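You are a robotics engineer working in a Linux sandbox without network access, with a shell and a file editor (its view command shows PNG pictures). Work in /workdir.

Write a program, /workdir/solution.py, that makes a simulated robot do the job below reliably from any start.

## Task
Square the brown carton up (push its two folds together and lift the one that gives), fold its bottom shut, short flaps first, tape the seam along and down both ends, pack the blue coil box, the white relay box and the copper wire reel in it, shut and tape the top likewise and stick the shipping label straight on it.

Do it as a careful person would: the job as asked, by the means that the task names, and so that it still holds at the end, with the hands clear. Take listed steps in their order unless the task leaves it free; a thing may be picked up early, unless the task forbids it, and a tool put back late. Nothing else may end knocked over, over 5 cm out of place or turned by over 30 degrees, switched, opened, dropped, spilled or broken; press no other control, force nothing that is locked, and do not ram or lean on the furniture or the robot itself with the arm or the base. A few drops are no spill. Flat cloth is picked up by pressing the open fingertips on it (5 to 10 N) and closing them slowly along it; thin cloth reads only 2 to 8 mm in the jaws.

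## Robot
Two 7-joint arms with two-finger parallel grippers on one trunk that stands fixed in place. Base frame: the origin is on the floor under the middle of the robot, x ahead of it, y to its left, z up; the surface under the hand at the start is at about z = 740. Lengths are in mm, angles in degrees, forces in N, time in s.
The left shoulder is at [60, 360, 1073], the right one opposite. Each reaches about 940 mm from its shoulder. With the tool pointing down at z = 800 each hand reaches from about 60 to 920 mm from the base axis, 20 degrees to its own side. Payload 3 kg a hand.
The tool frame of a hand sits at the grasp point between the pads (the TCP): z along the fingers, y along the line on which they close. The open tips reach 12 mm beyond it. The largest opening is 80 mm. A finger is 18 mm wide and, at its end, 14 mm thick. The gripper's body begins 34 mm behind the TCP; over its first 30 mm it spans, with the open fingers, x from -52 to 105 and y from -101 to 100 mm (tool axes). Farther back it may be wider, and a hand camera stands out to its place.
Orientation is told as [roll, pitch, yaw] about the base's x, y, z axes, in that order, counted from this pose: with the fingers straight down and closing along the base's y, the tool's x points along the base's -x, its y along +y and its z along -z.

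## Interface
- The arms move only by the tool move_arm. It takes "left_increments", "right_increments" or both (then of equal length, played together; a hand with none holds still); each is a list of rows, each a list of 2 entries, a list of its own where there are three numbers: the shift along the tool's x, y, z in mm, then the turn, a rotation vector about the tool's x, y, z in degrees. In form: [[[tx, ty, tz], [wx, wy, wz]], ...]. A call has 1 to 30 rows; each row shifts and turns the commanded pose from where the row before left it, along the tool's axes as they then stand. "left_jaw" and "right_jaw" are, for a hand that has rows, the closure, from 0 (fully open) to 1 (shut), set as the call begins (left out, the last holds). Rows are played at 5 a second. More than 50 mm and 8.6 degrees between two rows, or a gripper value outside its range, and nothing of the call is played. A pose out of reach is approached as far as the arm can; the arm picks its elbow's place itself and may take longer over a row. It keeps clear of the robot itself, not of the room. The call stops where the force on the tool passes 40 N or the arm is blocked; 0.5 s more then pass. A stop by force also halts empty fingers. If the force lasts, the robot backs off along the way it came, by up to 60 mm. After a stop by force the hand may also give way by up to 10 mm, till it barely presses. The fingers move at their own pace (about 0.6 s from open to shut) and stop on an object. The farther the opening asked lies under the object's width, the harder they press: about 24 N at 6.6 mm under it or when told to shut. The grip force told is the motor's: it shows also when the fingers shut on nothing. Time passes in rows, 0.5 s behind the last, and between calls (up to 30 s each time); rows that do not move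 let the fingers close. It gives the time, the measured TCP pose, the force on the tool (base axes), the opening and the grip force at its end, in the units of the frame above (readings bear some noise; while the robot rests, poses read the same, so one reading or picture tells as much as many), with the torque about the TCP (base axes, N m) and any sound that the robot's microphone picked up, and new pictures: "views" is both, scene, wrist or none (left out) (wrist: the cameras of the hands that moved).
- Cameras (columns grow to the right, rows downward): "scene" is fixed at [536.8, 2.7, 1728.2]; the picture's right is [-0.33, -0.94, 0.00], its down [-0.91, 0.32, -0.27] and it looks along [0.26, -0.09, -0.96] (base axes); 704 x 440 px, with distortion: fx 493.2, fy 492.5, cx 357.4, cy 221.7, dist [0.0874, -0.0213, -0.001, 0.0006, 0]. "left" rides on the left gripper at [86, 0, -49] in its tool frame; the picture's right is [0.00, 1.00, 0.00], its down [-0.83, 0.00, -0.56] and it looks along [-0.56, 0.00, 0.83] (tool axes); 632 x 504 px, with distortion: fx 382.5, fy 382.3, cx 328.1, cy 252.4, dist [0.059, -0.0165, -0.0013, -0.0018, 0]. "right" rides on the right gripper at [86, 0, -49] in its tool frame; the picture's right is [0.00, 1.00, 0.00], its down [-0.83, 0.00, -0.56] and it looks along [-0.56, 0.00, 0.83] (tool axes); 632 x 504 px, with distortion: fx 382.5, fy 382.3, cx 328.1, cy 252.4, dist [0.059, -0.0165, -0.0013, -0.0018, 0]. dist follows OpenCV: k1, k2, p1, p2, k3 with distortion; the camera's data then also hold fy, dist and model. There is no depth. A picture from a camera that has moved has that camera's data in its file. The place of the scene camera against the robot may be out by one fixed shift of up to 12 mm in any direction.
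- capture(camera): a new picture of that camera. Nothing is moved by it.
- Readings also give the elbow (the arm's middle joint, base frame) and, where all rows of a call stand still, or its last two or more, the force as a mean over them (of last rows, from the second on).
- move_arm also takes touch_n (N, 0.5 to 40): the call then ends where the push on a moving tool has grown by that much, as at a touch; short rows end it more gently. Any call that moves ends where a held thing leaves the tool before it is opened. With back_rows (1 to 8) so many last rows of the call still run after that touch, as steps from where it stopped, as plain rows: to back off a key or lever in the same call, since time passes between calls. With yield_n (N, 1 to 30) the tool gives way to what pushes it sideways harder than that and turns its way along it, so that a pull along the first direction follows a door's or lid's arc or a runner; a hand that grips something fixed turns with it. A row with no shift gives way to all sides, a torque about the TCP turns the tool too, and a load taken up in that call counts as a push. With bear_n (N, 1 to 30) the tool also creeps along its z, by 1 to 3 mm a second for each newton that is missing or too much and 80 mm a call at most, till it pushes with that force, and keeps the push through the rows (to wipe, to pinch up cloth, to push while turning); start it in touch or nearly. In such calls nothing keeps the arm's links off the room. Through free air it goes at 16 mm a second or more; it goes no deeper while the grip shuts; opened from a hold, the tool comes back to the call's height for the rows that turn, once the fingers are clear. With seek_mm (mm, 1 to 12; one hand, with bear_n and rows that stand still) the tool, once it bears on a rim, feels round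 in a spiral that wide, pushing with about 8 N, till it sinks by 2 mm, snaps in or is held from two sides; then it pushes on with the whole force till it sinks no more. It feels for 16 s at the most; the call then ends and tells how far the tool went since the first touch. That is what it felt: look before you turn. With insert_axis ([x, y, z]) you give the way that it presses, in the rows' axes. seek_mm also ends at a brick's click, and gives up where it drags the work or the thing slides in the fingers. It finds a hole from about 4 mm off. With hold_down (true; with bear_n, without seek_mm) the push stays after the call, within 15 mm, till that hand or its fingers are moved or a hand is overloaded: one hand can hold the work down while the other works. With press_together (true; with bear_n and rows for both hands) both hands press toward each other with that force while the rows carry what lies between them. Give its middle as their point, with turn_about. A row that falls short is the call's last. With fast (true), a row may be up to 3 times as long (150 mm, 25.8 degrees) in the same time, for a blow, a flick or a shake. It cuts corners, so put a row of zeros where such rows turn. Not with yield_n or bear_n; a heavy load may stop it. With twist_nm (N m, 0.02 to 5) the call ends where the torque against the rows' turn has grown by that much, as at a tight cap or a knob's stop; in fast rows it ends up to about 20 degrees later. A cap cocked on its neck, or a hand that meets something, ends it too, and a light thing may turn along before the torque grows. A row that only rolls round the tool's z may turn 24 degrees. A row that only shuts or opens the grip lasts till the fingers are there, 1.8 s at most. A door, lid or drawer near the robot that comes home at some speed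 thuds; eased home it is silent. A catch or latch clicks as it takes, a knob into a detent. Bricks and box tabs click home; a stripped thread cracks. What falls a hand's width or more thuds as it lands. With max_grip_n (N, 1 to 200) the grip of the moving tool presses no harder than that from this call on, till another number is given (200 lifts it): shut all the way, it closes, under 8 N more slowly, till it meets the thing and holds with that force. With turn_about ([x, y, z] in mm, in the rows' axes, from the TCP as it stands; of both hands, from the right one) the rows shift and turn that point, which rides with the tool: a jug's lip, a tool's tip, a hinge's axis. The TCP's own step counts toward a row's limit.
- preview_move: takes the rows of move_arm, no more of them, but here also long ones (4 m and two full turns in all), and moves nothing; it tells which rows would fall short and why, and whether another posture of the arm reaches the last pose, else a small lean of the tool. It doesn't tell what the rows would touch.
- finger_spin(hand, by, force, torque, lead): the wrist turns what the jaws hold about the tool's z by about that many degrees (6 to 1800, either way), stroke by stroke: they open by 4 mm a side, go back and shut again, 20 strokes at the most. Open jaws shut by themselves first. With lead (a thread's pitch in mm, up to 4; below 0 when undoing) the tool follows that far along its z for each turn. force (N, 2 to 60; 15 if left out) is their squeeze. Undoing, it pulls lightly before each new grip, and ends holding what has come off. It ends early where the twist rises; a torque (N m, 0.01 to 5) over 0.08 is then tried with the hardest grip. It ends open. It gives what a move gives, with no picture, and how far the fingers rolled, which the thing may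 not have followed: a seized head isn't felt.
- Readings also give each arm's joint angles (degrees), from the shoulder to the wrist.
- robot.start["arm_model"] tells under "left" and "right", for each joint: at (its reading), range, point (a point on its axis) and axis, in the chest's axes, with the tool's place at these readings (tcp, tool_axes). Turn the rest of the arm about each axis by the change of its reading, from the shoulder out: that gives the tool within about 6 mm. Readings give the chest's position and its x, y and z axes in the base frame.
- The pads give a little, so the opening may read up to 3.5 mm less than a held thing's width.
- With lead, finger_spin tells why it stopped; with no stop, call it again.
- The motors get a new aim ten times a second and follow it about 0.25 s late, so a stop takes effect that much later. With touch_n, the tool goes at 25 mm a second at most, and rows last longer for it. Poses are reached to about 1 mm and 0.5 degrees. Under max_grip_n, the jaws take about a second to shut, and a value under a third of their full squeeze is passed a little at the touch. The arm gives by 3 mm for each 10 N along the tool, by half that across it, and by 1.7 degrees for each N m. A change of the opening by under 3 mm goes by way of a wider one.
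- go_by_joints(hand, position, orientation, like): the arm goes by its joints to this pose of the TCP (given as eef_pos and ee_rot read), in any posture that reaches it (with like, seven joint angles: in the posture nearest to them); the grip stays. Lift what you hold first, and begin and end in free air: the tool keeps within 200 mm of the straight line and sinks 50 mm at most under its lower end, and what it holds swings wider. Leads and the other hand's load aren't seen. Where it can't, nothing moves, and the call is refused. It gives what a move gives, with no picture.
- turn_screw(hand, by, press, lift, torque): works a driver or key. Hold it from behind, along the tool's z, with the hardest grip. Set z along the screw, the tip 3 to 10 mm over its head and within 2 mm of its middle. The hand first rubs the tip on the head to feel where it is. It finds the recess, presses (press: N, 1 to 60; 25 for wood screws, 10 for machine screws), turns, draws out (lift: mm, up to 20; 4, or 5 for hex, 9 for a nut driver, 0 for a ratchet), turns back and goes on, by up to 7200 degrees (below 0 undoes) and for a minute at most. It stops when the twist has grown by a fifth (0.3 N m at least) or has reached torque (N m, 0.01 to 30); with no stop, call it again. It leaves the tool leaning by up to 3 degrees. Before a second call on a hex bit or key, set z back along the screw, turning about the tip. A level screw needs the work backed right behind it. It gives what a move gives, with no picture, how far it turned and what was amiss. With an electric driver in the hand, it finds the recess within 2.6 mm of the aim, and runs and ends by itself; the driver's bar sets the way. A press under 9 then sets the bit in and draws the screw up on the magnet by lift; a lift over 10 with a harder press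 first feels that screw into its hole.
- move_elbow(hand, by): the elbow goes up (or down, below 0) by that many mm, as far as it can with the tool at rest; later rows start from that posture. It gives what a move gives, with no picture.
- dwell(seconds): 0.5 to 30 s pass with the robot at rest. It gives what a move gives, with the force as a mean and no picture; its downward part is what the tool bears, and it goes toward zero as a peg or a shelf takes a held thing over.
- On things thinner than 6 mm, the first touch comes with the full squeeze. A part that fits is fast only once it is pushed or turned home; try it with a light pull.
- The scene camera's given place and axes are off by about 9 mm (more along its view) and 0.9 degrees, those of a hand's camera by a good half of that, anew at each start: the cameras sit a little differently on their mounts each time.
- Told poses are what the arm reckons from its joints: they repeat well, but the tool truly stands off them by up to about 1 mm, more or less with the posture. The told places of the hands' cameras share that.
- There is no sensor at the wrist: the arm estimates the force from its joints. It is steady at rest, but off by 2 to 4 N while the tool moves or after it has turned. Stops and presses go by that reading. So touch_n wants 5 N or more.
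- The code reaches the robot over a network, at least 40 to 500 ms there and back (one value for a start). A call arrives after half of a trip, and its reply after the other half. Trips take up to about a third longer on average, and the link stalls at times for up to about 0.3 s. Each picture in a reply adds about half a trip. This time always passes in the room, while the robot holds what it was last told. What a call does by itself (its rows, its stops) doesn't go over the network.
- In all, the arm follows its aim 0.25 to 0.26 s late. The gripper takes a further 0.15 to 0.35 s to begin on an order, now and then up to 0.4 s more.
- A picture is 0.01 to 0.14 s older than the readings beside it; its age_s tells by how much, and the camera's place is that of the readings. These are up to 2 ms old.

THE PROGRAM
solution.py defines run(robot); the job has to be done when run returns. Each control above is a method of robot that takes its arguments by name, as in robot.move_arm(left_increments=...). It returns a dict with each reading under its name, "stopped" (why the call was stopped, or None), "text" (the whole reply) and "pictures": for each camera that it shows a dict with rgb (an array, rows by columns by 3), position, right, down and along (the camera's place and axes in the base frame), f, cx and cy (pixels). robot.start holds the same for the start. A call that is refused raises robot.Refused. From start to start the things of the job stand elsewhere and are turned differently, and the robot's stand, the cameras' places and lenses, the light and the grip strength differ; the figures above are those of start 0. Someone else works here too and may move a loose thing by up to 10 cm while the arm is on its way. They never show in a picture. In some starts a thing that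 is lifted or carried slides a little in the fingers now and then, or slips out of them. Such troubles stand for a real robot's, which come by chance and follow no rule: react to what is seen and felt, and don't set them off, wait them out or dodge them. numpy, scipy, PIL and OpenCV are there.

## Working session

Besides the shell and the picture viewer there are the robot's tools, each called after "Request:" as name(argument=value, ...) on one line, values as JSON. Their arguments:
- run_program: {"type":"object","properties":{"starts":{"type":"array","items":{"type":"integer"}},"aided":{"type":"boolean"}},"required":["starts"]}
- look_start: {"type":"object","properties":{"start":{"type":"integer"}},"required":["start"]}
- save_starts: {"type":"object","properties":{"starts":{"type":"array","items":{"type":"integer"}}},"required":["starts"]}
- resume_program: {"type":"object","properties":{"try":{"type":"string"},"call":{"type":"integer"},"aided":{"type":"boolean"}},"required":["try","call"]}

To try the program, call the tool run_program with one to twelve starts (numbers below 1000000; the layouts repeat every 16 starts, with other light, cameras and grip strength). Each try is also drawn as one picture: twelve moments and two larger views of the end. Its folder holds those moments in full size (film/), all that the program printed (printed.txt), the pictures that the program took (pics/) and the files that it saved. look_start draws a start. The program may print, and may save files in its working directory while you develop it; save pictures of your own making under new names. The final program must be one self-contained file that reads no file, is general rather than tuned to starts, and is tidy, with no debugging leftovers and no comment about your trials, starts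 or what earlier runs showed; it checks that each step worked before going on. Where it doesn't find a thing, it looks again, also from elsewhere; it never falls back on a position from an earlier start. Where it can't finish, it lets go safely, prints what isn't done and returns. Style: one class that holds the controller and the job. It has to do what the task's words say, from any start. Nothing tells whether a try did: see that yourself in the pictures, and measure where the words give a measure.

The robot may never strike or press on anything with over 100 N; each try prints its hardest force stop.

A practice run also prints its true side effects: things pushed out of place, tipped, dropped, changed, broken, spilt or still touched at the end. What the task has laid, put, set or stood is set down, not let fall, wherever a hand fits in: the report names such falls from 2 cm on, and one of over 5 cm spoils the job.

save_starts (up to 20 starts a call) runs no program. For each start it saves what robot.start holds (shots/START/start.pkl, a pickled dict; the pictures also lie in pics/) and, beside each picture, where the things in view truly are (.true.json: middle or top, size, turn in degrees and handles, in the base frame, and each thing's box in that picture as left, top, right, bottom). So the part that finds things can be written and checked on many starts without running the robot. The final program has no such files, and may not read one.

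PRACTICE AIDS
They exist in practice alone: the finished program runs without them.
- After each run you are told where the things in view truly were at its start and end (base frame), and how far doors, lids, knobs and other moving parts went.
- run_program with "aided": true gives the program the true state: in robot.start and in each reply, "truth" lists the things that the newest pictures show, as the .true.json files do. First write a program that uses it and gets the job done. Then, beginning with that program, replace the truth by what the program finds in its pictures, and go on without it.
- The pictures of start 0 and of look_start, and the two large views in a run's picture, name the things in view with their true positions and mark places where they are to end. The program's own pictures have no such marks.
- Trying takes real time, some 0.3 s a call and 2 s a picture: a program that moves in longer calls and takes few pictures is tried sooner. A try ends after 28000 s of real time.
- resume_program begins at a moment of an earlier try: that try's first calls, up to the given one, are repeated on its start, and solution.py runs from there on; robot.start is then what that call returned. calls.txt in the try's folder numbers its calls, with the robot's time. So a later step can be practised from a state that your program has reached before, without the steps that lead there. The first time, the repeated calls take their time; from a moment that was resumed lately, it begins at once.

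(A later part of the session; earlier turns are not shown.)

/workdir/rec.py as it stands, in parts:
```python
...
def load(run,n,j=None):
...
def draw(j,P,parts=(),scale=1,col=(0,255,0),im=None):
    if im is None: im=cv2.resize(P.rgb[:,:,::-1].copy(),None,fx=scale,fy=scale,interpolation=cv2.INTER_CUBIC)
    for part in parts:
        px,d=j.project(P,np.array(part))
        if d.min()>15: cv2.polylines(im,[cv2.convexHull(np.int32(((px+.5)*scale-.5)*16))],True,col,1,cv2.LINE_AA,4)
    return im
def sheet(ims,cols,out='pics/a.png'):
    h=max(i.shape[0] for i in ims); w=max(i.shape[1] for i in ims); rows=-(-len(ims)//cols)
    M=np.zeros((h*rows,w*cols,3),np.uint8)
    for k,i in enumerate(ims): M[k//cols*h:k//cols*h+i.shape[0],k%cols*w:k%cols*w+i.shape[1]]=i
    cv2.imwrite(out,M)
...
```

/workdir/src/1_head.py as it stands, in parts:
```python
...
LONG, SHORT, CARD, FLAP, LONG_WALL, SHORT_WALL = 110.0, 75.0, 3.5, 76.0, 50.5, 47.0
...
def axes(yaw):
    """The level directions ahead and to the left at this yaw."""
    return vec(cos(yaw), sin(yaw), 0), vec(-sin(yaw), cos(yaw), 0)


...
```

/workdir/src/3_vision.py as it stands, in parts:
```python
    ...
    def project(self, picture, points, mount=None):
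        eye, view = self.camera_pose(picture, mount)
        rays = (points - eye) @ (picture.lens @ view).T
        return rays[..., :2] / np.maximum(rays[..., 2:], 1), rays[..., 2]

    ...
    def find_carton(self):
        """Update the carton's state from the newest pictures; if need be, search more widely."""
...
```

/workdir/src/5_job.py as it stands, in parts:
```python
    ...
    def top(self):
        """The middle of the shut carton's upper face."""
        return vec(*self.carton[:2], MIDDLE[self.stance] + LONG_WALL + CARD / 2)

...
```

```bash
cd /workdir && sed -n 130,186p runs/054_start6/log.txt | cut -c1-210 | sed 's/seal>//; s/  */ /g'; echo; sed -n 140,172p runs/054_start13/log.txt | cut -c1-210| sed 's/seal>//; s/  */ /g'
```

```text
 spot tape gun ['right'] [ 749.2 -608.9 17.2] sc0.83 sh0.77 err [0.7 0.5 0.2] 
 95 302.8 take_gun>pick r[ 749 -607 814] e1.9 F[1 0 0] w60.2 
 96 305.6 take_gun>pick r[ 749 -606 769] e2.4 F[-1 0 -1] w60.2 
 97 308.0 take_gun>pick>grip r[ 750 -607 769] e2.3 F[-1 0 0] w21.9 
 98 310.2 take_gun>rise r[ 749 -608 970] e1.2 F[ 0 1 -4] w21.9 T-0.07 el1266 
100 318.0 take_gun r[ 846 -228 1120] e3.1 F[ 4 1 -4] w21.9 T0.18 el1283 PIC
 !inhand tape gun [-33.6 16.9 0.8] [60.1 0.4 -0. ]
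 !fit [ 0.9 -0. 2. 1.2 -0. ] 0.56
 !fit [-8.3 -0.1 1.8 0.9 0.1] 0.46
 !fit [-17. -0.1 2.3 1.2 0.1] 0.45
102 321.5 roll_tape r[ 835 -221 1056] e3.1 F[ 4 2 -6] w21.9 T0.11 el1276 
103 323.7 roll_tape>roll r[ 815 -210 1056] e2.9 F[ 7 -1 -5] w22.4 T-0.51 el1292 rip 
104 326.3 roll_tape>roll r[ 814 -209 1098] e3.9 F[ 5 0 -3] w22.6 T-0.25 el1307 rip 
105 333.1 roll_tape>roll r[ 652 -110 1104] e3.4 F[ 4 1 -1] w21.9 T0.18 el1379 rip, rip, rip, rip 
106 337.2 roll_tape l[704 -79 974] e0.5 F[-2 1 5] w40.0 
107 339.0 roll_tape l[704 -79 934] e7.0 F[-3 1 18] w40.0 
108 344.8 roll_tape>roll r[ 514 -28 1079] e3.9 F[5 1 0] w21.9 T-0.27 el1395 rip, rip, rip 
109 347.6 roll_tape>roll r[ 492 -14 1066] e2.7 F[ 4 3 -5] w21.9 T0.33 el1396 
110 349.9 roll_tape>roll r[ 487 -8 1052] e10.4 F[-6 9 9] w21.9 T0.55 el1394 
111 351.9 roll_tape>roll r[ 491 -12 1026] e3.5 F[ 1 3 -6] w22.6 T0.77 el1390 rip 
112 353.7 roll_tape>roll r[ 498 -18 1033] e3.6 F[ 1 3 -5] w22.6 T0.60 el1391 
113 355.5 roll_tape>roll r[ 508 -23 1041] e3.6 F[ 1 5 -5] w22.6 T0.78 el1391 
114 357.3 roll_tape>roll r[ 518 -29 1047] e3.3 F[ 1 4 -4] w22.6 T0.89 el1392 
115 359.1 roll_tape>roll r[ 528 -35 1055] e5.0 F[-2 5 -3] w22.8 T0.85 el1392 snap 
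116 362.2 roll_tape r[ 437 -40 1140] e3.2 F[ 4 2 -5] w21.9 T0.41 el1386 
117 365.0 roll_tape l[ 607 81 1101] e0.5 F[0 2 4] w40.0 
119 374.3 put_gun_back r[ 748 -608 997] e2.4 F[-1 0 -3] w21.9 T0.06 el1266 
120 375.3 put_gun_back>set_down>rise r[ 748 -608 998] e1.8 F[-1 1 -5] w21.9 T0.08 el1266 
121 377.9 put_gun_back>set_down r[ 750 -607 792] e2.8 F[-1 0 -4] w21.9 T-0.12 el1182 
122 379.8 put_gun_back>set_down r[ 750 -607 769] e2.1 F[0 1 2] w21.9 T0.01 el1171 
123 382.7 put_gun_back>set_down>grip r[ 749 -607 769] e2.2 F[ 1 1 -1] w60.0 T0.09 el1172 
124 384.1 put_gun_back>set_down r[ 749 -607 882] e2.5 F[ 1 0 -2] w60.0 PIC
125 387.3 taped>view_carton l[ 607 80 1101] e0.6 F[0 1 5] w40.0 r[ 606 -322 1102] e1.4 F[ 2 -1 -2] w60.0 PIC
 carton bottom up srl [ 700 -134 -29 88 86 83 85 89] sc0.85 sh0.83 err [ 0.4 -0.5 0.5 -0.7] bbf=90 btf=0 fbf=90 ftf=1 lbf=90 ltf=0 lw=87 rbf=90
 !tape 1.00
126 390.6 taped l[568 -48 989] e1.1 F[0 1 5] w40.0 r[ 813 -227 990] e2.1 F[ 2 -1 -4] w60.0 PIC
 !tape 1.00
 !tape 0.43
127 392.4 taped>rise l[ 567 -48 1050] e1.6 F[-2 2 6] w40.0 r[ 801 -230 1052] e2.2 F[ 0 -2 -2] w60.0 
FAILED shut and tape the bottom the tape doesn't cover the seam and both ends
131 394.8 let_go>rise l[ 568 -47 1071] e0.6 F[-1 2 5] w40.0 
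132 396.0 let_go>rise r[ 797 -231 1072] e2.3 F[ 1 -1 -3] w60.0 
133 398.2 taped>view_carton l[ 607 80 1101] e1.0 F[-1 2 6] w40.0 r[ 606 -322 1101] e1.8 F[ 2 -2 -2] w60.0 PIC
 carton bottom up srl [ 700 -133 -29 88 86 83 85 89] sc0.86 sh0.83 err [ 0.5 -0.4 0.5 -0.7] bbf=90 btf=0 fbf=90 ftf=1 lbf=90 ltf=0 lw=87 rbf=90
 !tape 1.00
134 401.7 taped l[568 -48 989] e0.8 F[0 1 4] w40.0 r[ 814 -227 990] e1.8 F[ 1 -2 -2] w60.0 PIC
 !tape 1.00
 !tape 0.43
135 403.3 taped>rise l[ 568 -47 1050] e0.4 F[-1 2 6] w40.0 r[ 802 -229 1051] e1.9 F[ 2 -3 -1] w60.0 
136 405.8 shut>view_carton l[ 607 80 1102] e0.9 F[-1 0 6] w40.0 r[ 606 -322 1101] e1.1 F[ 1 -1 -1] w60.0 PIC
 carton bottom up srl [ 700 -134 -29 88 86 83 85 89] sc0.86 sh0.85 err [ 0.4 -0.6 0.5 -0.7] bbf=90 btf=0 fbf=90 ftf=1 lbf=90 ltf=0 lw=87 rbf=90
137 409.0 shut>fold_right_flap r[ 701 -171 970] e2.3 F[ 1 -1 -3] w40.0 
138 411.1 shut>fold_right_flap r[ 704 -166 933] e3.4 F[1 0 1] w40.1 
FAILED shut and tape the bottom the right flap isn't under the fingers

100 314.4 take_gun r[ 842 -221 1118] e2.4 F[ 2 -3 -8] w21.9 T-0.02 el1282 PIC
 !inhand tape gun [-36.6 17.3 4.5] [56.1 0.5 -5.9]
 !fit [ 2.6 -0.8 -1.8 5.7 -0.2] 0.51
 !fit [-3.3 -0.5 1.2 7.4 -0.4] 0.40
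 !fit [-10. -0.6 -0.2 5.9 -0.4] 0.25
102 317.5 roll_tape r[ 832 -213 1054] e2.4 F[ 3 -4 -8] w21.9 T0.01 el1277 
103 319.5 roll_tape>roll r[ 810 -202 1054] e3.2 F[ 5 -7 -8] w22.2 T-0.80 el1292 
104 321.8 roll_tape>roll r[ 809 -201 1094] e3.4 F[ 5 -6 -7] w22.2 T-0.60 el1308 
105 328.4 roll_tape>roll r[ 645 -108 1104] e3.5 F[ 2 -3 2] w22.5 T-0.38 el1381 rip, rip, rip, rip 
106 332.2 roll_tape l[690 -76 972] e1.6 F[ 2 1 -2] w39.6 
107 333.8 roll_tape l[690 -76 934] e7.2 F[ 0 2 15] w39.6 
108 339.4 roll_tape>roll r[ 504 -29 1077] e2.5 F[ 4 -2 2] w22.5 T-0.57 el1396 rip, rip, rip 
109 342.0 roll_tape>roll r[ 480 -15 1064] e2.0 F[-3 1 -1] w21.9 T0.36 el1396 
110 344.0 roll_tape>roll r[ 480 -15 1044] e2.6 F[-2 1 -6] w23.4 T0.63 el1394 rip 
111 345.8 roll_tape>roll r[ 480 -16 1023] e2.1 F[-1 0 -6] w23.4 T0.44 el1393 
112 347.3 roll_tape>roll r[ 488 -20 1030] e2.0 F[ 1 -1 -6] w23.4 T0.48 el1393 
113 348.9 roll_tape>roll r[ 498 -26 1038] e2.3 F[-1 0 -4] w23.4 T0.64 el1394 snap 
114 351.7 roll_tape r[ 428 -43 1138] e2.8 F[ 2 -1 -6] w23.4 T0.07 el1378 
115 354.1 roll_tape l[ 607 82 1099] e2.7 F[ 2 -1 -3] w39.6 
117 362.8 put_gun_back r[ 812 -576 999] e0.3 F[ 0 -1 -5] w21.9 T-0.18 el1193 
118 363.6 put_gun_back>set_down>rise r[ 812 -576 998] e0.6 F[ 0 -1 -5] w21.9 T-0.15 el1193 
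119 365.9 put_gun_back>set_down r[ 816 -578 794] e0.8 F[ 0 0 -6] w21.9 T-0.04 el1112 
120 368.3 put_gun_back>set_down r[ 817 -577 769] e0.9 F[0 0 2] w21.9 T0.04 el1090 STOP stopped in row 5 (right hand): the force on the tool changed by as much as was asked; the commanded 
121 371.0 put_gun_back>set_down>grip r[ 815 -578 770] e2.2 F[1 0 2] w60.0 T0.05 el1095 
122 372.2 put_gun_back>set_down r[ 815 -577 884] e2.1 F[ 2 -1 2] w60.0 PIC
123 375.0 taped>view_carton l[ 607 81 1100] e1.6 F[ 2 -1 -2] w39.6 r[ 605 -320 1102] e2.2 F[-1 3 3] w60.0 PIC
 carton bottom up srl [ 684 -131 -29 88 83 97 84 114] sc0.89 sh0.79 err [-0.6 0.5 0.5 -0.5] bbf=90 btf=1 fbf=90 ftf=1 lbf=90 ltf=0 lw=87 rbf=90
 !tape 1.00
124 378.5 taped l[554 -42 988] e1.6 F[ 2 -2 -2] w39.6 r[ 797 -227 989] e1.5 F[0 3 4] w60.0 PIC
 !tape 0.00
 !tape 0.43
125 379.6 taped>rise l[ 554 -42 1048] e1.7 F[ 2 -3 -3] w39.6 r[ 797 -227 1050] e1.1 F[-1 5 2] w60.0 
FAILED shut and tape the bottom the tape doesn't cover the seam and both ends
```

```bash
cd /workdir && cat rec.py; ls runs/054_start6/rec runs/054_start13/rec | tr '\n' ' '
```

```text
import sys,pickle,glob,time,numpy as np,json
from types import SimpleNamespace as NS
exec(''.join(open(f).read() for f in sorted(glob.glob('/workdir/src/*.py'))))
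np.set_printoptions(precision=1,suppress=True,linewidth=200)
def raw(run,n):
    d=pickle.load(open('/workdir/runs/%s/rec/%03d.pkl'%(run,n),'rb'))
    for p in d['pictures'].values(): p['rgb']=cv2.imdecode(p['rgb'],1)[:,:,::-1].copy()
    return d
def load(run,n,j=None):
    d=raw(run,n)
    if j is None:
        j=CartonPacker(NS(start=d['readings'])); vars(j).update(d['state'])
    j.readings=d['readings']; j.pictures={c:j.develop(c,p) for c,p in d['pictures'].items()}
    for c,p in d['pictures'].items():
        P=j.pictures[c]; P.rgb=cv2.undistort(p['rgb'],P.lens,vec(*p['dist']))
    j.truth={t['name']:t for t in d['truth']}
    return j
def recs(run): return sorted(int(f[-7:-4]) for f in glob.glob('/workdir/runs/%s/rec/*.pkl'%run))
def draw(j,P,parts=(),scale=1,col=(0,255,0),im=None):
    if im is None: im=cv2.resize(P.rgb[:,:,::-1].copy(),None,fx=scale,fy=scale,interpolation=cv2.INTER_CUBIC)
    for part in parts:
        px,d=j.project(P,np.array(part))
        if d.min()>15: cv2.polylines(im,[cv2.convexHull(np.int32(((px+.5)*scale-.5)*16))],True,col,1,cv2.LINE_AA,4)
    return im
def sheet(ims,cols,out='pics/a.png'):
    h=max(i.shape[0] for i in ims); w=max(i.shape[1] for i in ims); rows=-(-len(ims)//cols)
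    M=np.zeros((h*rows,w*cols,3),np.uint8)
    for k,i in enumerate(ims): M[k//cols*h:k//cols*h+i.shape[0],k%cols*w:k%cols*w+i.shape[1]]=i
    cv2.imwrite(out,M)
if __name__=='__main__':  # rec.py run cols scale n[:cams] ...
    run=sys.argv[1]; ims=[]; sc=float(sys.argv[3])
    for a in sys.argv[4:]:
        n,_,cams=a.partition(':'); d=raw(run,int(n))
        for c,p in d['pictures'].items():
            if not cams or c[0] in cams:
                im=cv2.resize(p['rgb'][:,:,::-1],None,fx=sc,fy=sc,interpolation=cv2.INTER_AREA if sc<1 else cv2.INTER_CUBIC)
                if c!='scene': im=im[::-1,::-1].copy()
                cv2.putText(im,n+c[0],(3,14),0,.5,(0,255,255),1); ims.append(im)
    sheet(ims,int(sys.argv[2]))
runs/054_start13/rec: 001.pkl 002.pkl 003.pkl 004.pkl 005.pkl 006.pkl 007.pkl 014.pkl 016.pkl 018.pkl 019.pkl 026.pkl 028.pkl 033.pkl 044.pkl 054.pkl 062.pkl 068.pkl 074.pkl 078.pkl 083.pkl 088.pkl 089.pkl 092.pkl 095.pkl 100.pkl 122.pkl 123.pkl 124.pkl 126.pkl 127.pkl 128.pkl 131.pkl 132.pkl 134.pkl 139.pkl 142.pkl 147.pkl 172.pkl 173.pkl 174.pkl 176.pkl 177.pkl 178.pkl  runs/054_start6/rec: 001.pkl 002.pkl 003.pkl 004.pkl 005.pkl 006.pkl 007.pkl 014.pkl 016.pkl 017.pkl 023.pkl 024.pkl 025.pkl 032.pkl 034.pkl 039.pkl 050.pkl 060.pkl 068.pkl 074.pkl 078.pkl 083.pkl 088.pkl 091.pkl 094.pkl 100.pkl 124.pkl 125.pkl 126.pkl 128.pkl 129.pkl 130.pkl 133.pkl 134.pkl 136.pkl 139.pkl 140.pkl 141.pkl 
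```

```bash
cd /workdir && cat > /tmp/v.py <<'EOF'
from rec import *
ims=[]
for run,n in (('054_start6',126),('054_start13',124),('054_start2',None)):
    if n is None:
        n=[int(l.split()[0]) for l in open('runs/'+run+'/log.txt') if ' taped l[' in l.replace('seal>','')][0]
    j=load(run,n); top=j.top(); s,w=axes(j.carton[2]); end=LONG+CARD
    for cam,side in(('left',-1),('right',1)):
        P=j.pictures[cam]
        st=top+side*end*s-10*Z
        im=draw(j,P,[[st+a*w-b*Z for a in(-24,24) for b in (0,28)]],0.8)
        ims.append(im[::-1,::-1].copy())
sheet(ims,2)
EOF
PYTHONPATH=. python3 /tmp/v.py
```

```text
Traceback (most recent call last):
  File "/tmp/v.py", line 1, in <module>
    from rec import *
  File "/workdir/rec.py", line 3, in <module>
    exec(''.join(open(f).read() for f in sorted(glob.glob('/workdir/src/*.py'))))
    ~~~~^^^^^^^^^^^^^^^^^^^^^^^^^^^^^^^^^^^^^^^^^^^^^^^^^^^^^^^^^^^^^^^^^^^^^^^^^
  File "<string>", line 12, in <module>
ModuleNotFoundError: No module named 'cv2'
```

View /workdir/pics/a.png

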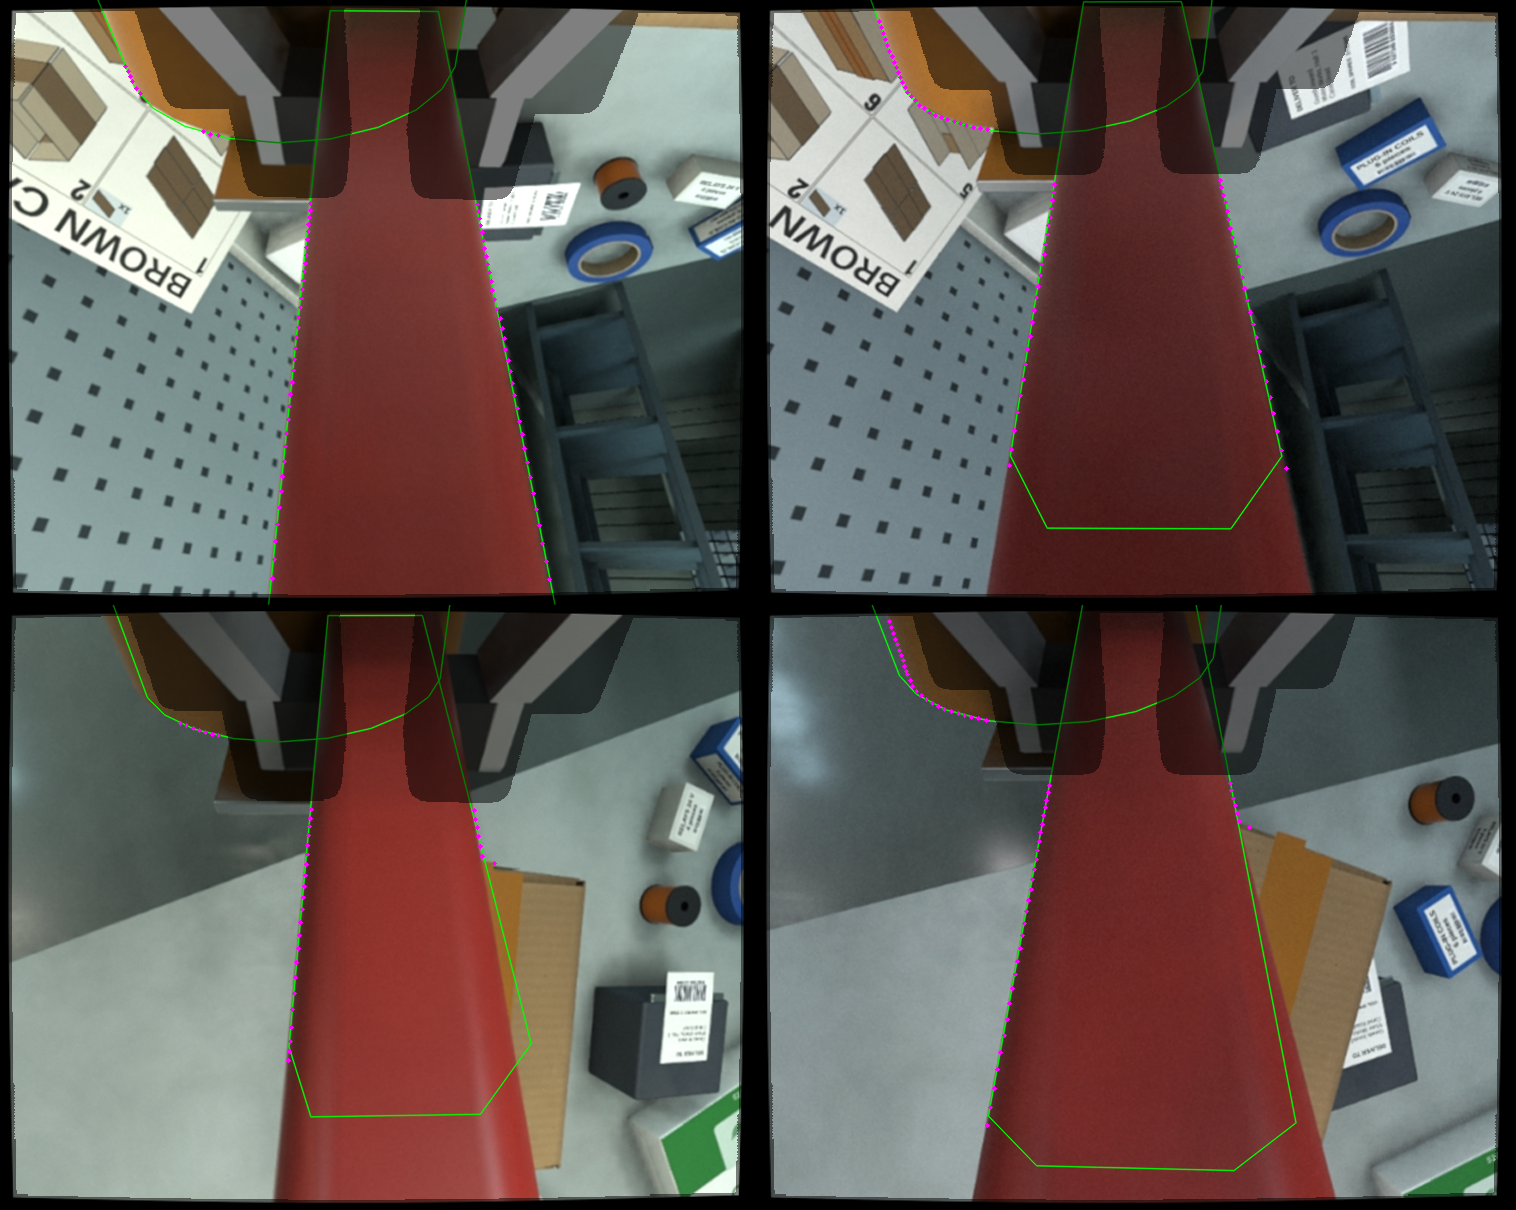

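```bash
cd /workdir && cat > py <<'EOF'
#!/bin/bash
cd /workdir; PYTHONPATH=/workdir:$PYTHONPATH exec python3 "$@"
EOF
chmod +x py; ./py /tmp/v.py
```

```text
(no output)
```

View /workdir/pics/a.png

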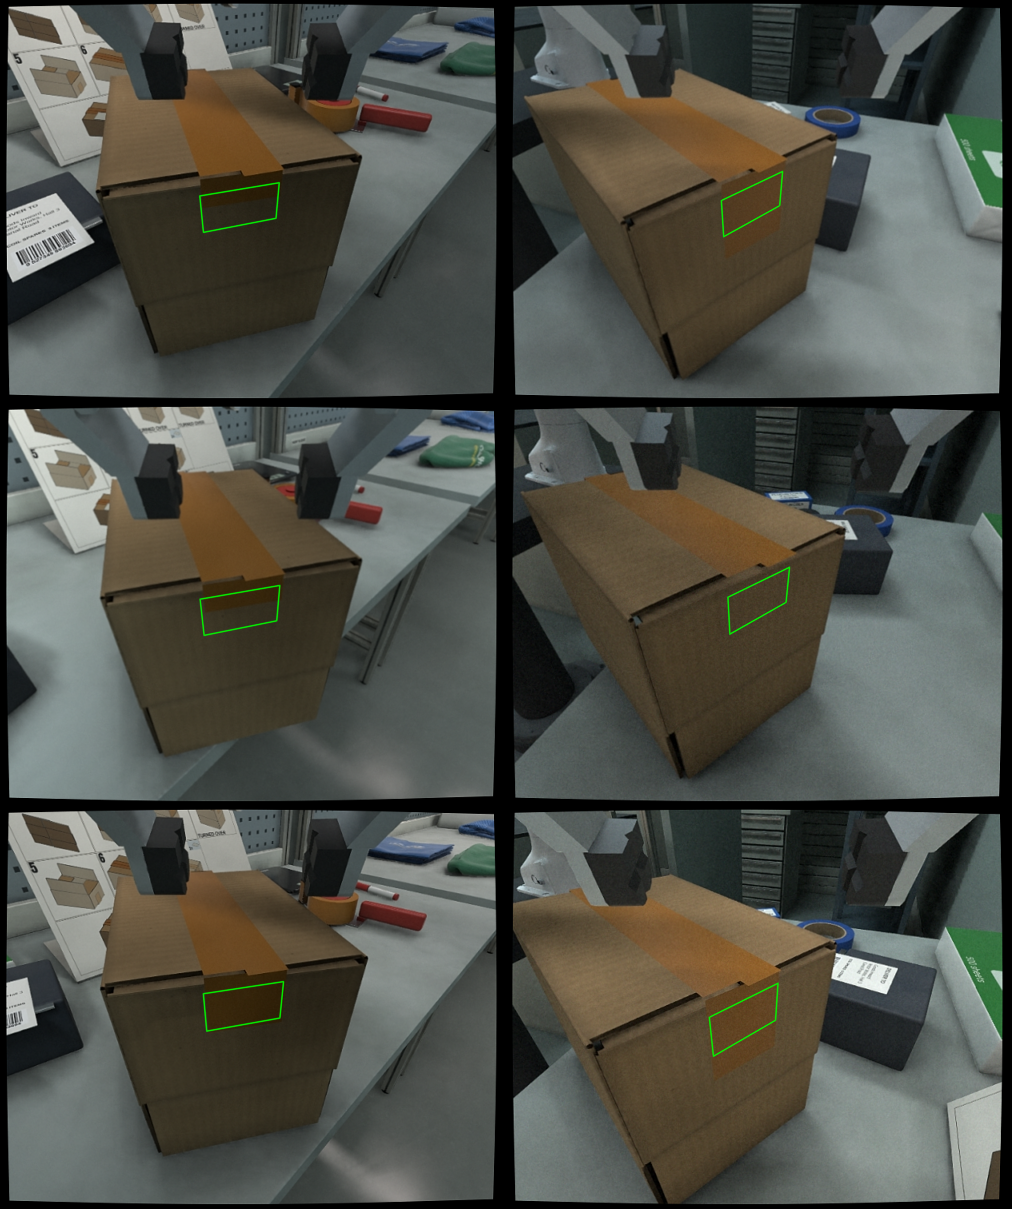

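```bash
cd /workdir && f(){ sed -n $2p runs/054_start$1/log.txt | grep -E 'roll|take_gun|!|FAILED|carton' | cut -c1-210 | sed 's/seal>//; s/  */ /g; s/roll_tape>//'; echo; }; f 13 196,232; f 2 112,152; f 9 112,196
```

```text
146 418.8 take_gun>rise r[ 814 -576 969] e1.0 F[ 0 1 -6] w21.9 T-0.11 el1187 
147 425.4 take_gun r[ 844 -216 1117] e1.1 F[ 5 -1 -8] w21.9 T-0.22 el1280 PIC
 !inhand tape gun [-35.9 17.2 0.8] [57.9 0.3 -0.2]
 !fit [ 1. -0.7 0. 0.6 -0.2] 0.61
 !fit [-8.9 -0.9 0.6 0.9 -0.1] 0.45
 !fit [-17.6 -0.5 -0.2 0.2 -0.3] 0.42
149 428.5 roll_tape r[ 834 -210 1054] e1.3 F[ 3 -3 -6] w21.9 T-0.11 el1272 
150 430.4 roll r[ 812 -200 1054] e2.5 F[ 7 -3 -6] w22.2 T-0.94 el1287 
151 432.8 roll r[ 811 -199 1093] e2.6 F[ 6 -5 -7] w22.5 T-0.86 el1303 
152 439.4 roll r[ 646 -107 1104] e3.1 F[ 2 -3 2] w22.2 T-0.31 el1379 rip, rip, rip, rip 
153 444.1 roll_tape l[693 -74 972] e1.8 F[ 2 -1 -3] w39.6 
154 445.7 roll_tape l[693 -73 934] e7.2 F[-2 0 12] w39.6 
155 451.3 roll r[ 504 -29 1075] e2.8 F[4 0 2] w22.5 T-0.65 el1396 rip, rip, rip 
156 453.9 roll r[ 482 -16 1064] e3.5 F[2 0 4] w22.5 T-0.41 el1397 
157 455.2 roll r[ 478 -14 1060] e4.4 F[0 0 3] w21.9 T0.37 el1395 rip 
158 457.0 roll r[ 476 -14 1041] e5.0 F[ 1 0 -5] w23.1 T0.42 el1395 
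159 459.0 roll r[ 480 -15 1045] e4.5 F[ 0 0 -6] w23.4 T0.53 el1394 
160 461.0 roll r[ 482 -17 1047] e4.0 F[ 1 2 -4] w24.0 T0.55 el1395 
161 462.8 roll r[ 483 -17 1025] e3.9 F[ 0 2 -5] w24.0 T0.32 el1391 
162 464.4 roll r[ 490 -22 1033] e3.4 F[ 2 1 -4] w24.0 T0.41 el1391 
163 466.0 roll r[ 501 -27 1040] e3.7 F[-1 0 -5] w24.3 T0.42 el1392 snap 
164 468.9 roll_tape r[ 428 -45 1136] e3.4 F[ 1 -2 -6] w24.3 T-0.14 el1386 
165 472.1 roll_tape l[ 608 81 1100] e1.4 F[ 1 0 -2] w39.6 
173 491.7 taped>view_carton l[ 608 81 1100] e1.2 F[ 1 -3 -2] w39.6 r[ 608 -320 1100] e2.0 F[-1 2 2] w60.0 PIC
 carton bottom up srl [ 686 -129 -29 88 85 83 86 85] sc0.86 sh0.83 err [-1.4 -0.2 0.5 -0.4] bbf=90 btf=1 fbf=90 ftf=0 lbf=90 ltf=0 lw=87 rbf=90
 !tape 1.00
 !tape 0.00
 !tape 0.43
FAILED shut and tape the bottom the tape doesn't cover the seam and both ends

 81 258.4 take_gun r[ 855 -223 1118] e0.9 F[ 2 0 -8] w22.0 T-0.17 el1271 PIC
 !inhand tape gun [-35.2 17.3 0.8] [58.5 0.3 1. ]
 !fit [ 1. 0.1 0.5 0.5 -0.1] 0.89
 !fit [-9. 0.1 0.7 0.6 -0.1] 0.86
 !fit [-18. 0.2 1.1 0.8 -0.1] 0.44
 83 261.5 roll_tape r[ 845 -217 1055] e1.3 F[ 3 2 -8] w22.0 T-0.10 el1264 
 84 263.6 roll r[ 824 -207 1055] e3.4 F[ 7 -1 -8] w22.0 T-1.05 el1279 rip 
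 85 266.0 roll r[ 823 -207 1096] e3.8 F[ 5 -1 -8] w22.3 T-0.88 el1296 rip 
 86 272.7 roll r[ 658 -112 1105] e3.2 F[2 0 0] w22.0 T-0.65 el1375 rip, rip, rip, rip 
 87 276.5 roll_tape l[706 -80 974] e0.6 F[ 1 0 -1] w39.7 
 88 278.2 roll_tape l[707 -80 933] e6.8 F[-1 0 12] w39.7 
 89 283.8 roll r[ 518 -32 1078] e2.9 F[ 2 1 -1] w22.0 T-0.83 el1395 rip, rip, rip 
 90 286.4 roll r[ 495 -19 1066] e2.7 F[ 0 1 -6] w22.0 T0.03 el1395 
 91 287.9 roll r[ 492 -17 1063] e2.2 F[ 3 -1 -9] w22.0 T-0.09 el1395 
 92 289.4 roll r[ 489 -16 1063] e1.7 F[ 4 0 -9] w22.0 T-0.14 el1396 
 93 290.8 roll r[ 486 -13 1063] e2.3 F[ 4 1 -10] w22.0 T-0.01 el1396 
 94 292.2 roll r[ 482 -12 1063] e2.0 F[ 5 1 -9] w22.0 T-0.03 el1396 
 95 293.7 roll r[ 478 -10 1063] e1.9 F[ 4 1 -8] w22.0 T0.12 el1395 
 96 295.5 roll r[ 478 -9 1046] e2.4 F[ 1 1 -7] w22.0 T-0.04 el1395 
 97 297.6 roll r[ 479 -10 1048] e2.1 F[ 2 2 -9] w22.0 T-0.08 el1394 
 98 299.6 roll r[ 483 -11 1050] e2.5 F[ 0 1 -6] w22.0 T0.11 el1395 
 99 301.5 roll r[ 482 -12 1028] e1.6 F[-1 2 -8] w22.0 T0.22 el1392 rip 
100 303.1 roll r[ 490 -16 1035] e1.7 F[-1 2 -9] w22.0 T0.30 el1391 
101 304.8 roll r[ 500 -22 1043] e2.0 F[ 0 3 -9] w22.0 T0.54 el1392 
102 306.4 roll r[ 511 -28 1050] e2.4 F[-2 2 -8] w22.0 T0.54 el1393 rip 
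103 308.0 roll r[ 521 -34 1055] e2.1 F[ -3 4 -10] w22.0 T0.59 el1392 
104 310.7 roll_tape r[ 442 -46 1139] e1.7 F[ 3 2 -10] w22.0 T-0.07 el1384 snap 
105 313.3 roll_tape l[ 607 81 1100] e0.9 F[ 2 -1 0] w39.7 
113 333.3 taped>view_carton l[ 607 81 1100] e1.0 F[ 3 0 -2] w39.7 r[ 608 -320 1101] e0.8 F[3 2 0] w60.0 PIC
 carton bottom up srl [ 699 -133 -30 87 86 83 85 85] sc0.88 sh0.88 err [0.3 0.6 0.5 0.3] bbf=90 btf=1 fbf=90 ftf=0 lbf=90 ltf=0 lw=87 rbf=90
 !tape 1.00
 !tape 1.00
 !tape 1.00

 81 259.8 take_gun r[ 854 -228 1117] e1.0 F[ 0 -1 -3] w21.8 T-0.12 el1277 PIC
 !inhand tape gun [-35.5 16.8 -0. ] [58.1 0.1 0.1]
 !fit [ 0.6 -0.3 -0.8 -0. -0.4] 0.79
 !fit [-8.6 -0.3 -0.3 0.3 -0.4] 0.57
 !fit [-17.5 -0.2 0.2 0.7 -0.4] 0.49
 83 263.1 roll_tape r[ 843 -221 1053] e0.8 F[ 1 -1 -4] w21.8 T-0.04 el1269 
 84 265.1 roll r[ 823 -210 1054] e2.0 F[ 5 -3 -3] w22.2 T-0.89 el1284 rip 
 85 267.6 roll r[ 821 -209 1095] e2.1 F[ 5 -3 -3] w22.6 T-0.86 el1300 rip 
 86 274.2 roll r[ 660 -110 1104] e2.8 F[ 2 -2 5] w22.2 T-0.62 el1374 rip, rip, rip, rip 
 87 278.2 roll_tape l[709 -81 973] e1.0 F[-3 -7 -1] w40.0 
 88 279.9 roll_tape l[710 -80 933] e6.7 F[-8 -4 13] w40.0 
 89 285.5 roll r[ 522 -27 1078] e2.8 F[ 1 -1 5] w22.2 T-0.66 el1394 rip, rip, rip 
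 90 288.1 roll r[ 499 -15 1066] e2.3 F[ 1 -1 -3] w21.8 T0.07 el1395 
 91 290.2 roll r[ 494 -8 1053] e10.2 F[-12 6 15] w21.8 T0.21 el1394 
 92 292.2 roll r[ 497 -11 1054] e9.4 F[-11 6 13] w22.2 T0.15 el1394 
 93 294.3 roll r[ 500 -12 1056] e9.4 F[-13 7 13] w22.2 T0.26 el1394 
 94 296.1 roll r[ 503 -16 1028] e2.2 F[-1 0 -2] w21.8 T0.45 el1389 rip 
 95 297.7 roll r[ 511 -21 1036] e2.2 F[-1 1 -3] w21.8 T0.45 el1389 
 96 299.4 roll r[ 522 -27 1043] e1.4 F[-3 1 -3] w22.2 T0.50 el1390 
 97 301.0 roll r[ 532 -33 1050] e1.7 F[-2 1 -3] w22.2 T0.62 el1390 
 98 302.7 roll r[ 543 -40 1056] e1.9 F[-3 1 -2] w22.6 T0.68 el1388 rip 
 99 306.2 roll_tape r[ 446 -40 1140] e1.9 F[ 1 -1 -2] w22.2 T0.07 el1391 snap 
100 308.9 roll_tape l[ 607 81 1101] e0.3 F[-4 -5 0] w40.0 
108 329.2 taped>view_carton l[ 608 81 1101] e0.5 F[-3 -6 1] w40.0 r[ 608 -321 1100] e0.9 F[1 0 3] w59.9 PIC
 carton bottom up srl [ 718 -135 -23 88 85 83 83 79] sc0.86 sh0.88 err [ 1.3 -0. 0.5 -0.3] bbf=90 btf=0 fbf=90 ftf=0 lbf=89 ltf=0 lw=87 rbf=89
 !tape 1.00
FAILED shut and tape the bottom right hand out of reach, approached as far as the arm can
115 337.4 taped>view_carton l[ 607 81 1101] e0.4 F[-3 -5 0] w40.0 r[ 607 -320 1101] e0.8 F[2 3 2] w59.9 PIC
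 carton bottom up srl [ 718 -135 -23 88 85 85 84 75] sc0.88 sh0.91 err [ 1.4 -0.1 0.5 -0.1] bbf=90 btf=0 fbf=90 ftf=0 lbf=89 ltf=0 lw=87 rbf=89
 carton bottom up srl [ 718 -135 -23 88 86 84 84 74] sc0.88 sh0.91 err [ 1.4 -0.1 0.5 -0.1] bbf=90 btf=0 fbf=90 ftf=0 lbf=89 ltf=0 lw=87 rbf=89
 carton bottom up sr [ 719 -134 -23 87 89 85 84 73] sc0.90 sh0.94 err [ 1.9 1. 0.5 -0.1] bbf=90 btf=0 fbf=90 ftf=1 lbf=90 ltf=0 lw=87 rbf=90
121 353.2 take_gun r[ 560 -499 1049] e1.2 F[-1 2 1] w40.0 
123 356.8 take_gun>pick r[ 721 -522 883] e1.3 F[-1 1 2] w59.9 PIC
124 358.8 take_gun>pick r[ 721 -522 814] e1.6 F[-1 0 0] w59.9 
125 361.2 take_gun>pick r[ 721 -522 768] e1.4 F[0 2 1] w59.9 
126 363.3 take_gun>pick>grip r[ 721 -522 770] e1.8 F[0 1 1] w21.8 
127 365.9 take_gun>rise r[ 722 -522 970] e1.1 F[ 0 3 -3] w21.8 T0.05 el1309 
128 372.7 take_gun r[ 886 -207 1117] e3.2 F[-1 1 -2] w21.8 T0.06 el1225 PIC
 !inhand tape gun [-35.4 17. 1.4] [57.4 -1. 0.5]
 !fit [ 1.3 -0.6 -0.5 0.2 -0.7] 0.94
 !fit [-8.4 -0.7 0.9 1.2 -0.5] 0.56
 !fit [-17.4 -0.5 2. 2. -0.6] 0.46
130 376.5 roll_tape r[ 875 -201 1052] e3.1 F[ 0 0 -1] w21.8 T0.09 el1219 
131 378.5 roll r[ 852 -193 1052] e4.2 F[ 5 -2 -2] w21.8 T-0.62 el1243 rip 
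132 381.0 roll r[ 851 -192 1093] e3.8 F[ 4 -3 -1] w22.2 T-0.64 el1260 rip 
133 387.6 roll r[ 677 -115 1104] e2.3 F[ 1 -1 9] w21.8 T-0.35 el1364 rip, rip, rip, rip 
134 391.4 roll_tape l[721 -78 973] e0.9 F[-4 -4 0] w40.0 
135 393.1 roll_tape l[720 -78 934] e7.1 F[-6 -4 13] w39.6 
136 398.7 roll r[ 529 -52 1077] e1.2 F[ 2 -1 6] w22.2 T-0.80 el1394 rip, rip, rip 
137 401.4 roll r[ 505 -41 1064] e0.9 F[-3 1 10] w22.2 T-0.66 el1395 
138 402.8 roll r[ 502 -40 1062] e0.8 F[-2 1 10] w22.2 T-0.56 el1395 
139 404.2 roll r[ 499 -39 1060] e2.8 F[ 1 -1 0] w21.8 T0.29 el1395 
140 406.1 roll r[ 496 -38 1043] e2.8 F[-4 1 0] w22.6 T0.80 el1393 rip 
141 407.9 roll r[ 497 -38 1022] e2.1 F[-2 2 1] w22.6 T0.72 el1387 rip 
142 409.5 roll r[ 505 -42 1028] e2.5 F[-3 1 -1] w22.6 T0.64 el1388 
143 411.1 roll r[ 515 -46 1036] e2.2 F[-3 2 0] w22.6 T0.69 el1389 
144 412.8 roll r[ 526 -50 1043] e2.3 F[-5 2 1] w22.9 T0.79 el1389 snap 
145 415.4 roll_tape r[ 456 -75 1137] e2.2 F[ 0 1 -1] w22.6 T0.30 el1390 
146 417.8 roll_tape l[ 608 82 1100] e1.9 F[-2 -5 0] w40.0 
154 437.1 taped>view_carton l[ 607 82 1101] e0.7 F[-3 -4 0] w40.0 r[ 608 -322 1101] e0.7 F[0 1 1] w59.9 PIC
 carton bottom up srl [ 720 -132 -23 88 85 84 83 74] sc0.87 sh0.85 err [ 1.4 -0.6 0.5 -0.1] bbf=90 btf=1 fbf=90 ftf=0 lbf=90 ltf=0 lw=87 rbf=90
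FAILED shut and tape the bottom the tape doesn't cover the seam and both ends
```

```bash
cd /workdir && cat > tails.py <<'EOF'
from rec import *
def rect(j,P,origin,a,b,ra,rb,k=3):
    A,B=np.meshgrid(np.arange(ra[0],ra[1],1/k),np.arange(rb[0],rb[1],1/k))
    px=np.float32(j.project(P,origin+A[...,None]*a+B[...,None]*b)[0])
    im=cv2.remap(P.rgb[:,:,::-1].copy(),px,None,cv2.INTER_CUBIC).astype(float)
    im=np.uint8(np.clip(im*130/np.median(im[...,2]),0,255))
    for t in range(0,int(rb[1]),10):
        y=int((t-rb[0])*k); cv2.line(im,(0,y),(12,y),(0,255,0),1); cv2.putText(im,str(t),(13,y+4),0,.35,(0,255,0),1)
    return im
def walls(run,n,cams=(('left',-1),('right',1)),fit=False):
    j=load(run,n); out=[]
    if fit: j.find_carton()
    top=j.top(); s,w=axes(j.carton[2])
    for cam,side in cams:
        if cam in j.pictures:
            im=rect(j,j.pictures[cam],top+side*(LONG+CARD)*s,side*w,-Z,(-55,55),(-8,80),2.5)
            cv2.putText(im,'%s %d %s'%(run,n,'near' if side<0 else 'far'),(40,210),0,.45,(255,255,255),1); out.append(im)
    return out
if __name__=='__main__':
    ims=[]
    for a in sys.argv[1:]:
        r,n=a.split(':'); ims+=walls(r,int(n))
    sheet(ims,min(6,len(ims)))
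EOF
grep -h ' taped l\|>taped l' runs/054_start*/log.txt | cut -c1-30; ls runs/054_start9/rec | tr '\n' ' '; ./py tails.py 054_start6:126 054_start13:124 054_start13:174 054_start2:114 054_start9:108 054_start9:154
```

```text
124 378.5 seal>taped l[554 -42
132 386.4 seal>taped l[554 -44
174 494.7 seal>taped l[556 -40
114 336.3 seal>taped l[571 -45
126 390.6 seal>taped l[568 -48
134 401.7 seal>taped l[568 -48
109 332.4 seal>taped l[580 -61
001.pkl 002.pkl 003.pkl 004.pkl 005.pkl 006.pkl 007.pkl 014.pkl 016.pkl 021.pkl 032.pkl 042.pkl 050.pkl 056.pkl 060.pkl 065.pkl 070.pkl 073.pkl 076.pkl 081.pkl 107.pkl 108.pkl 109.pkl 110.pkl 111.pkl 112.pkl 115.pkl 120.pkl 123.pkl 128.pkl 153.pkl 154.pkl 155.pkl 156.pkl 157.pkl 
```

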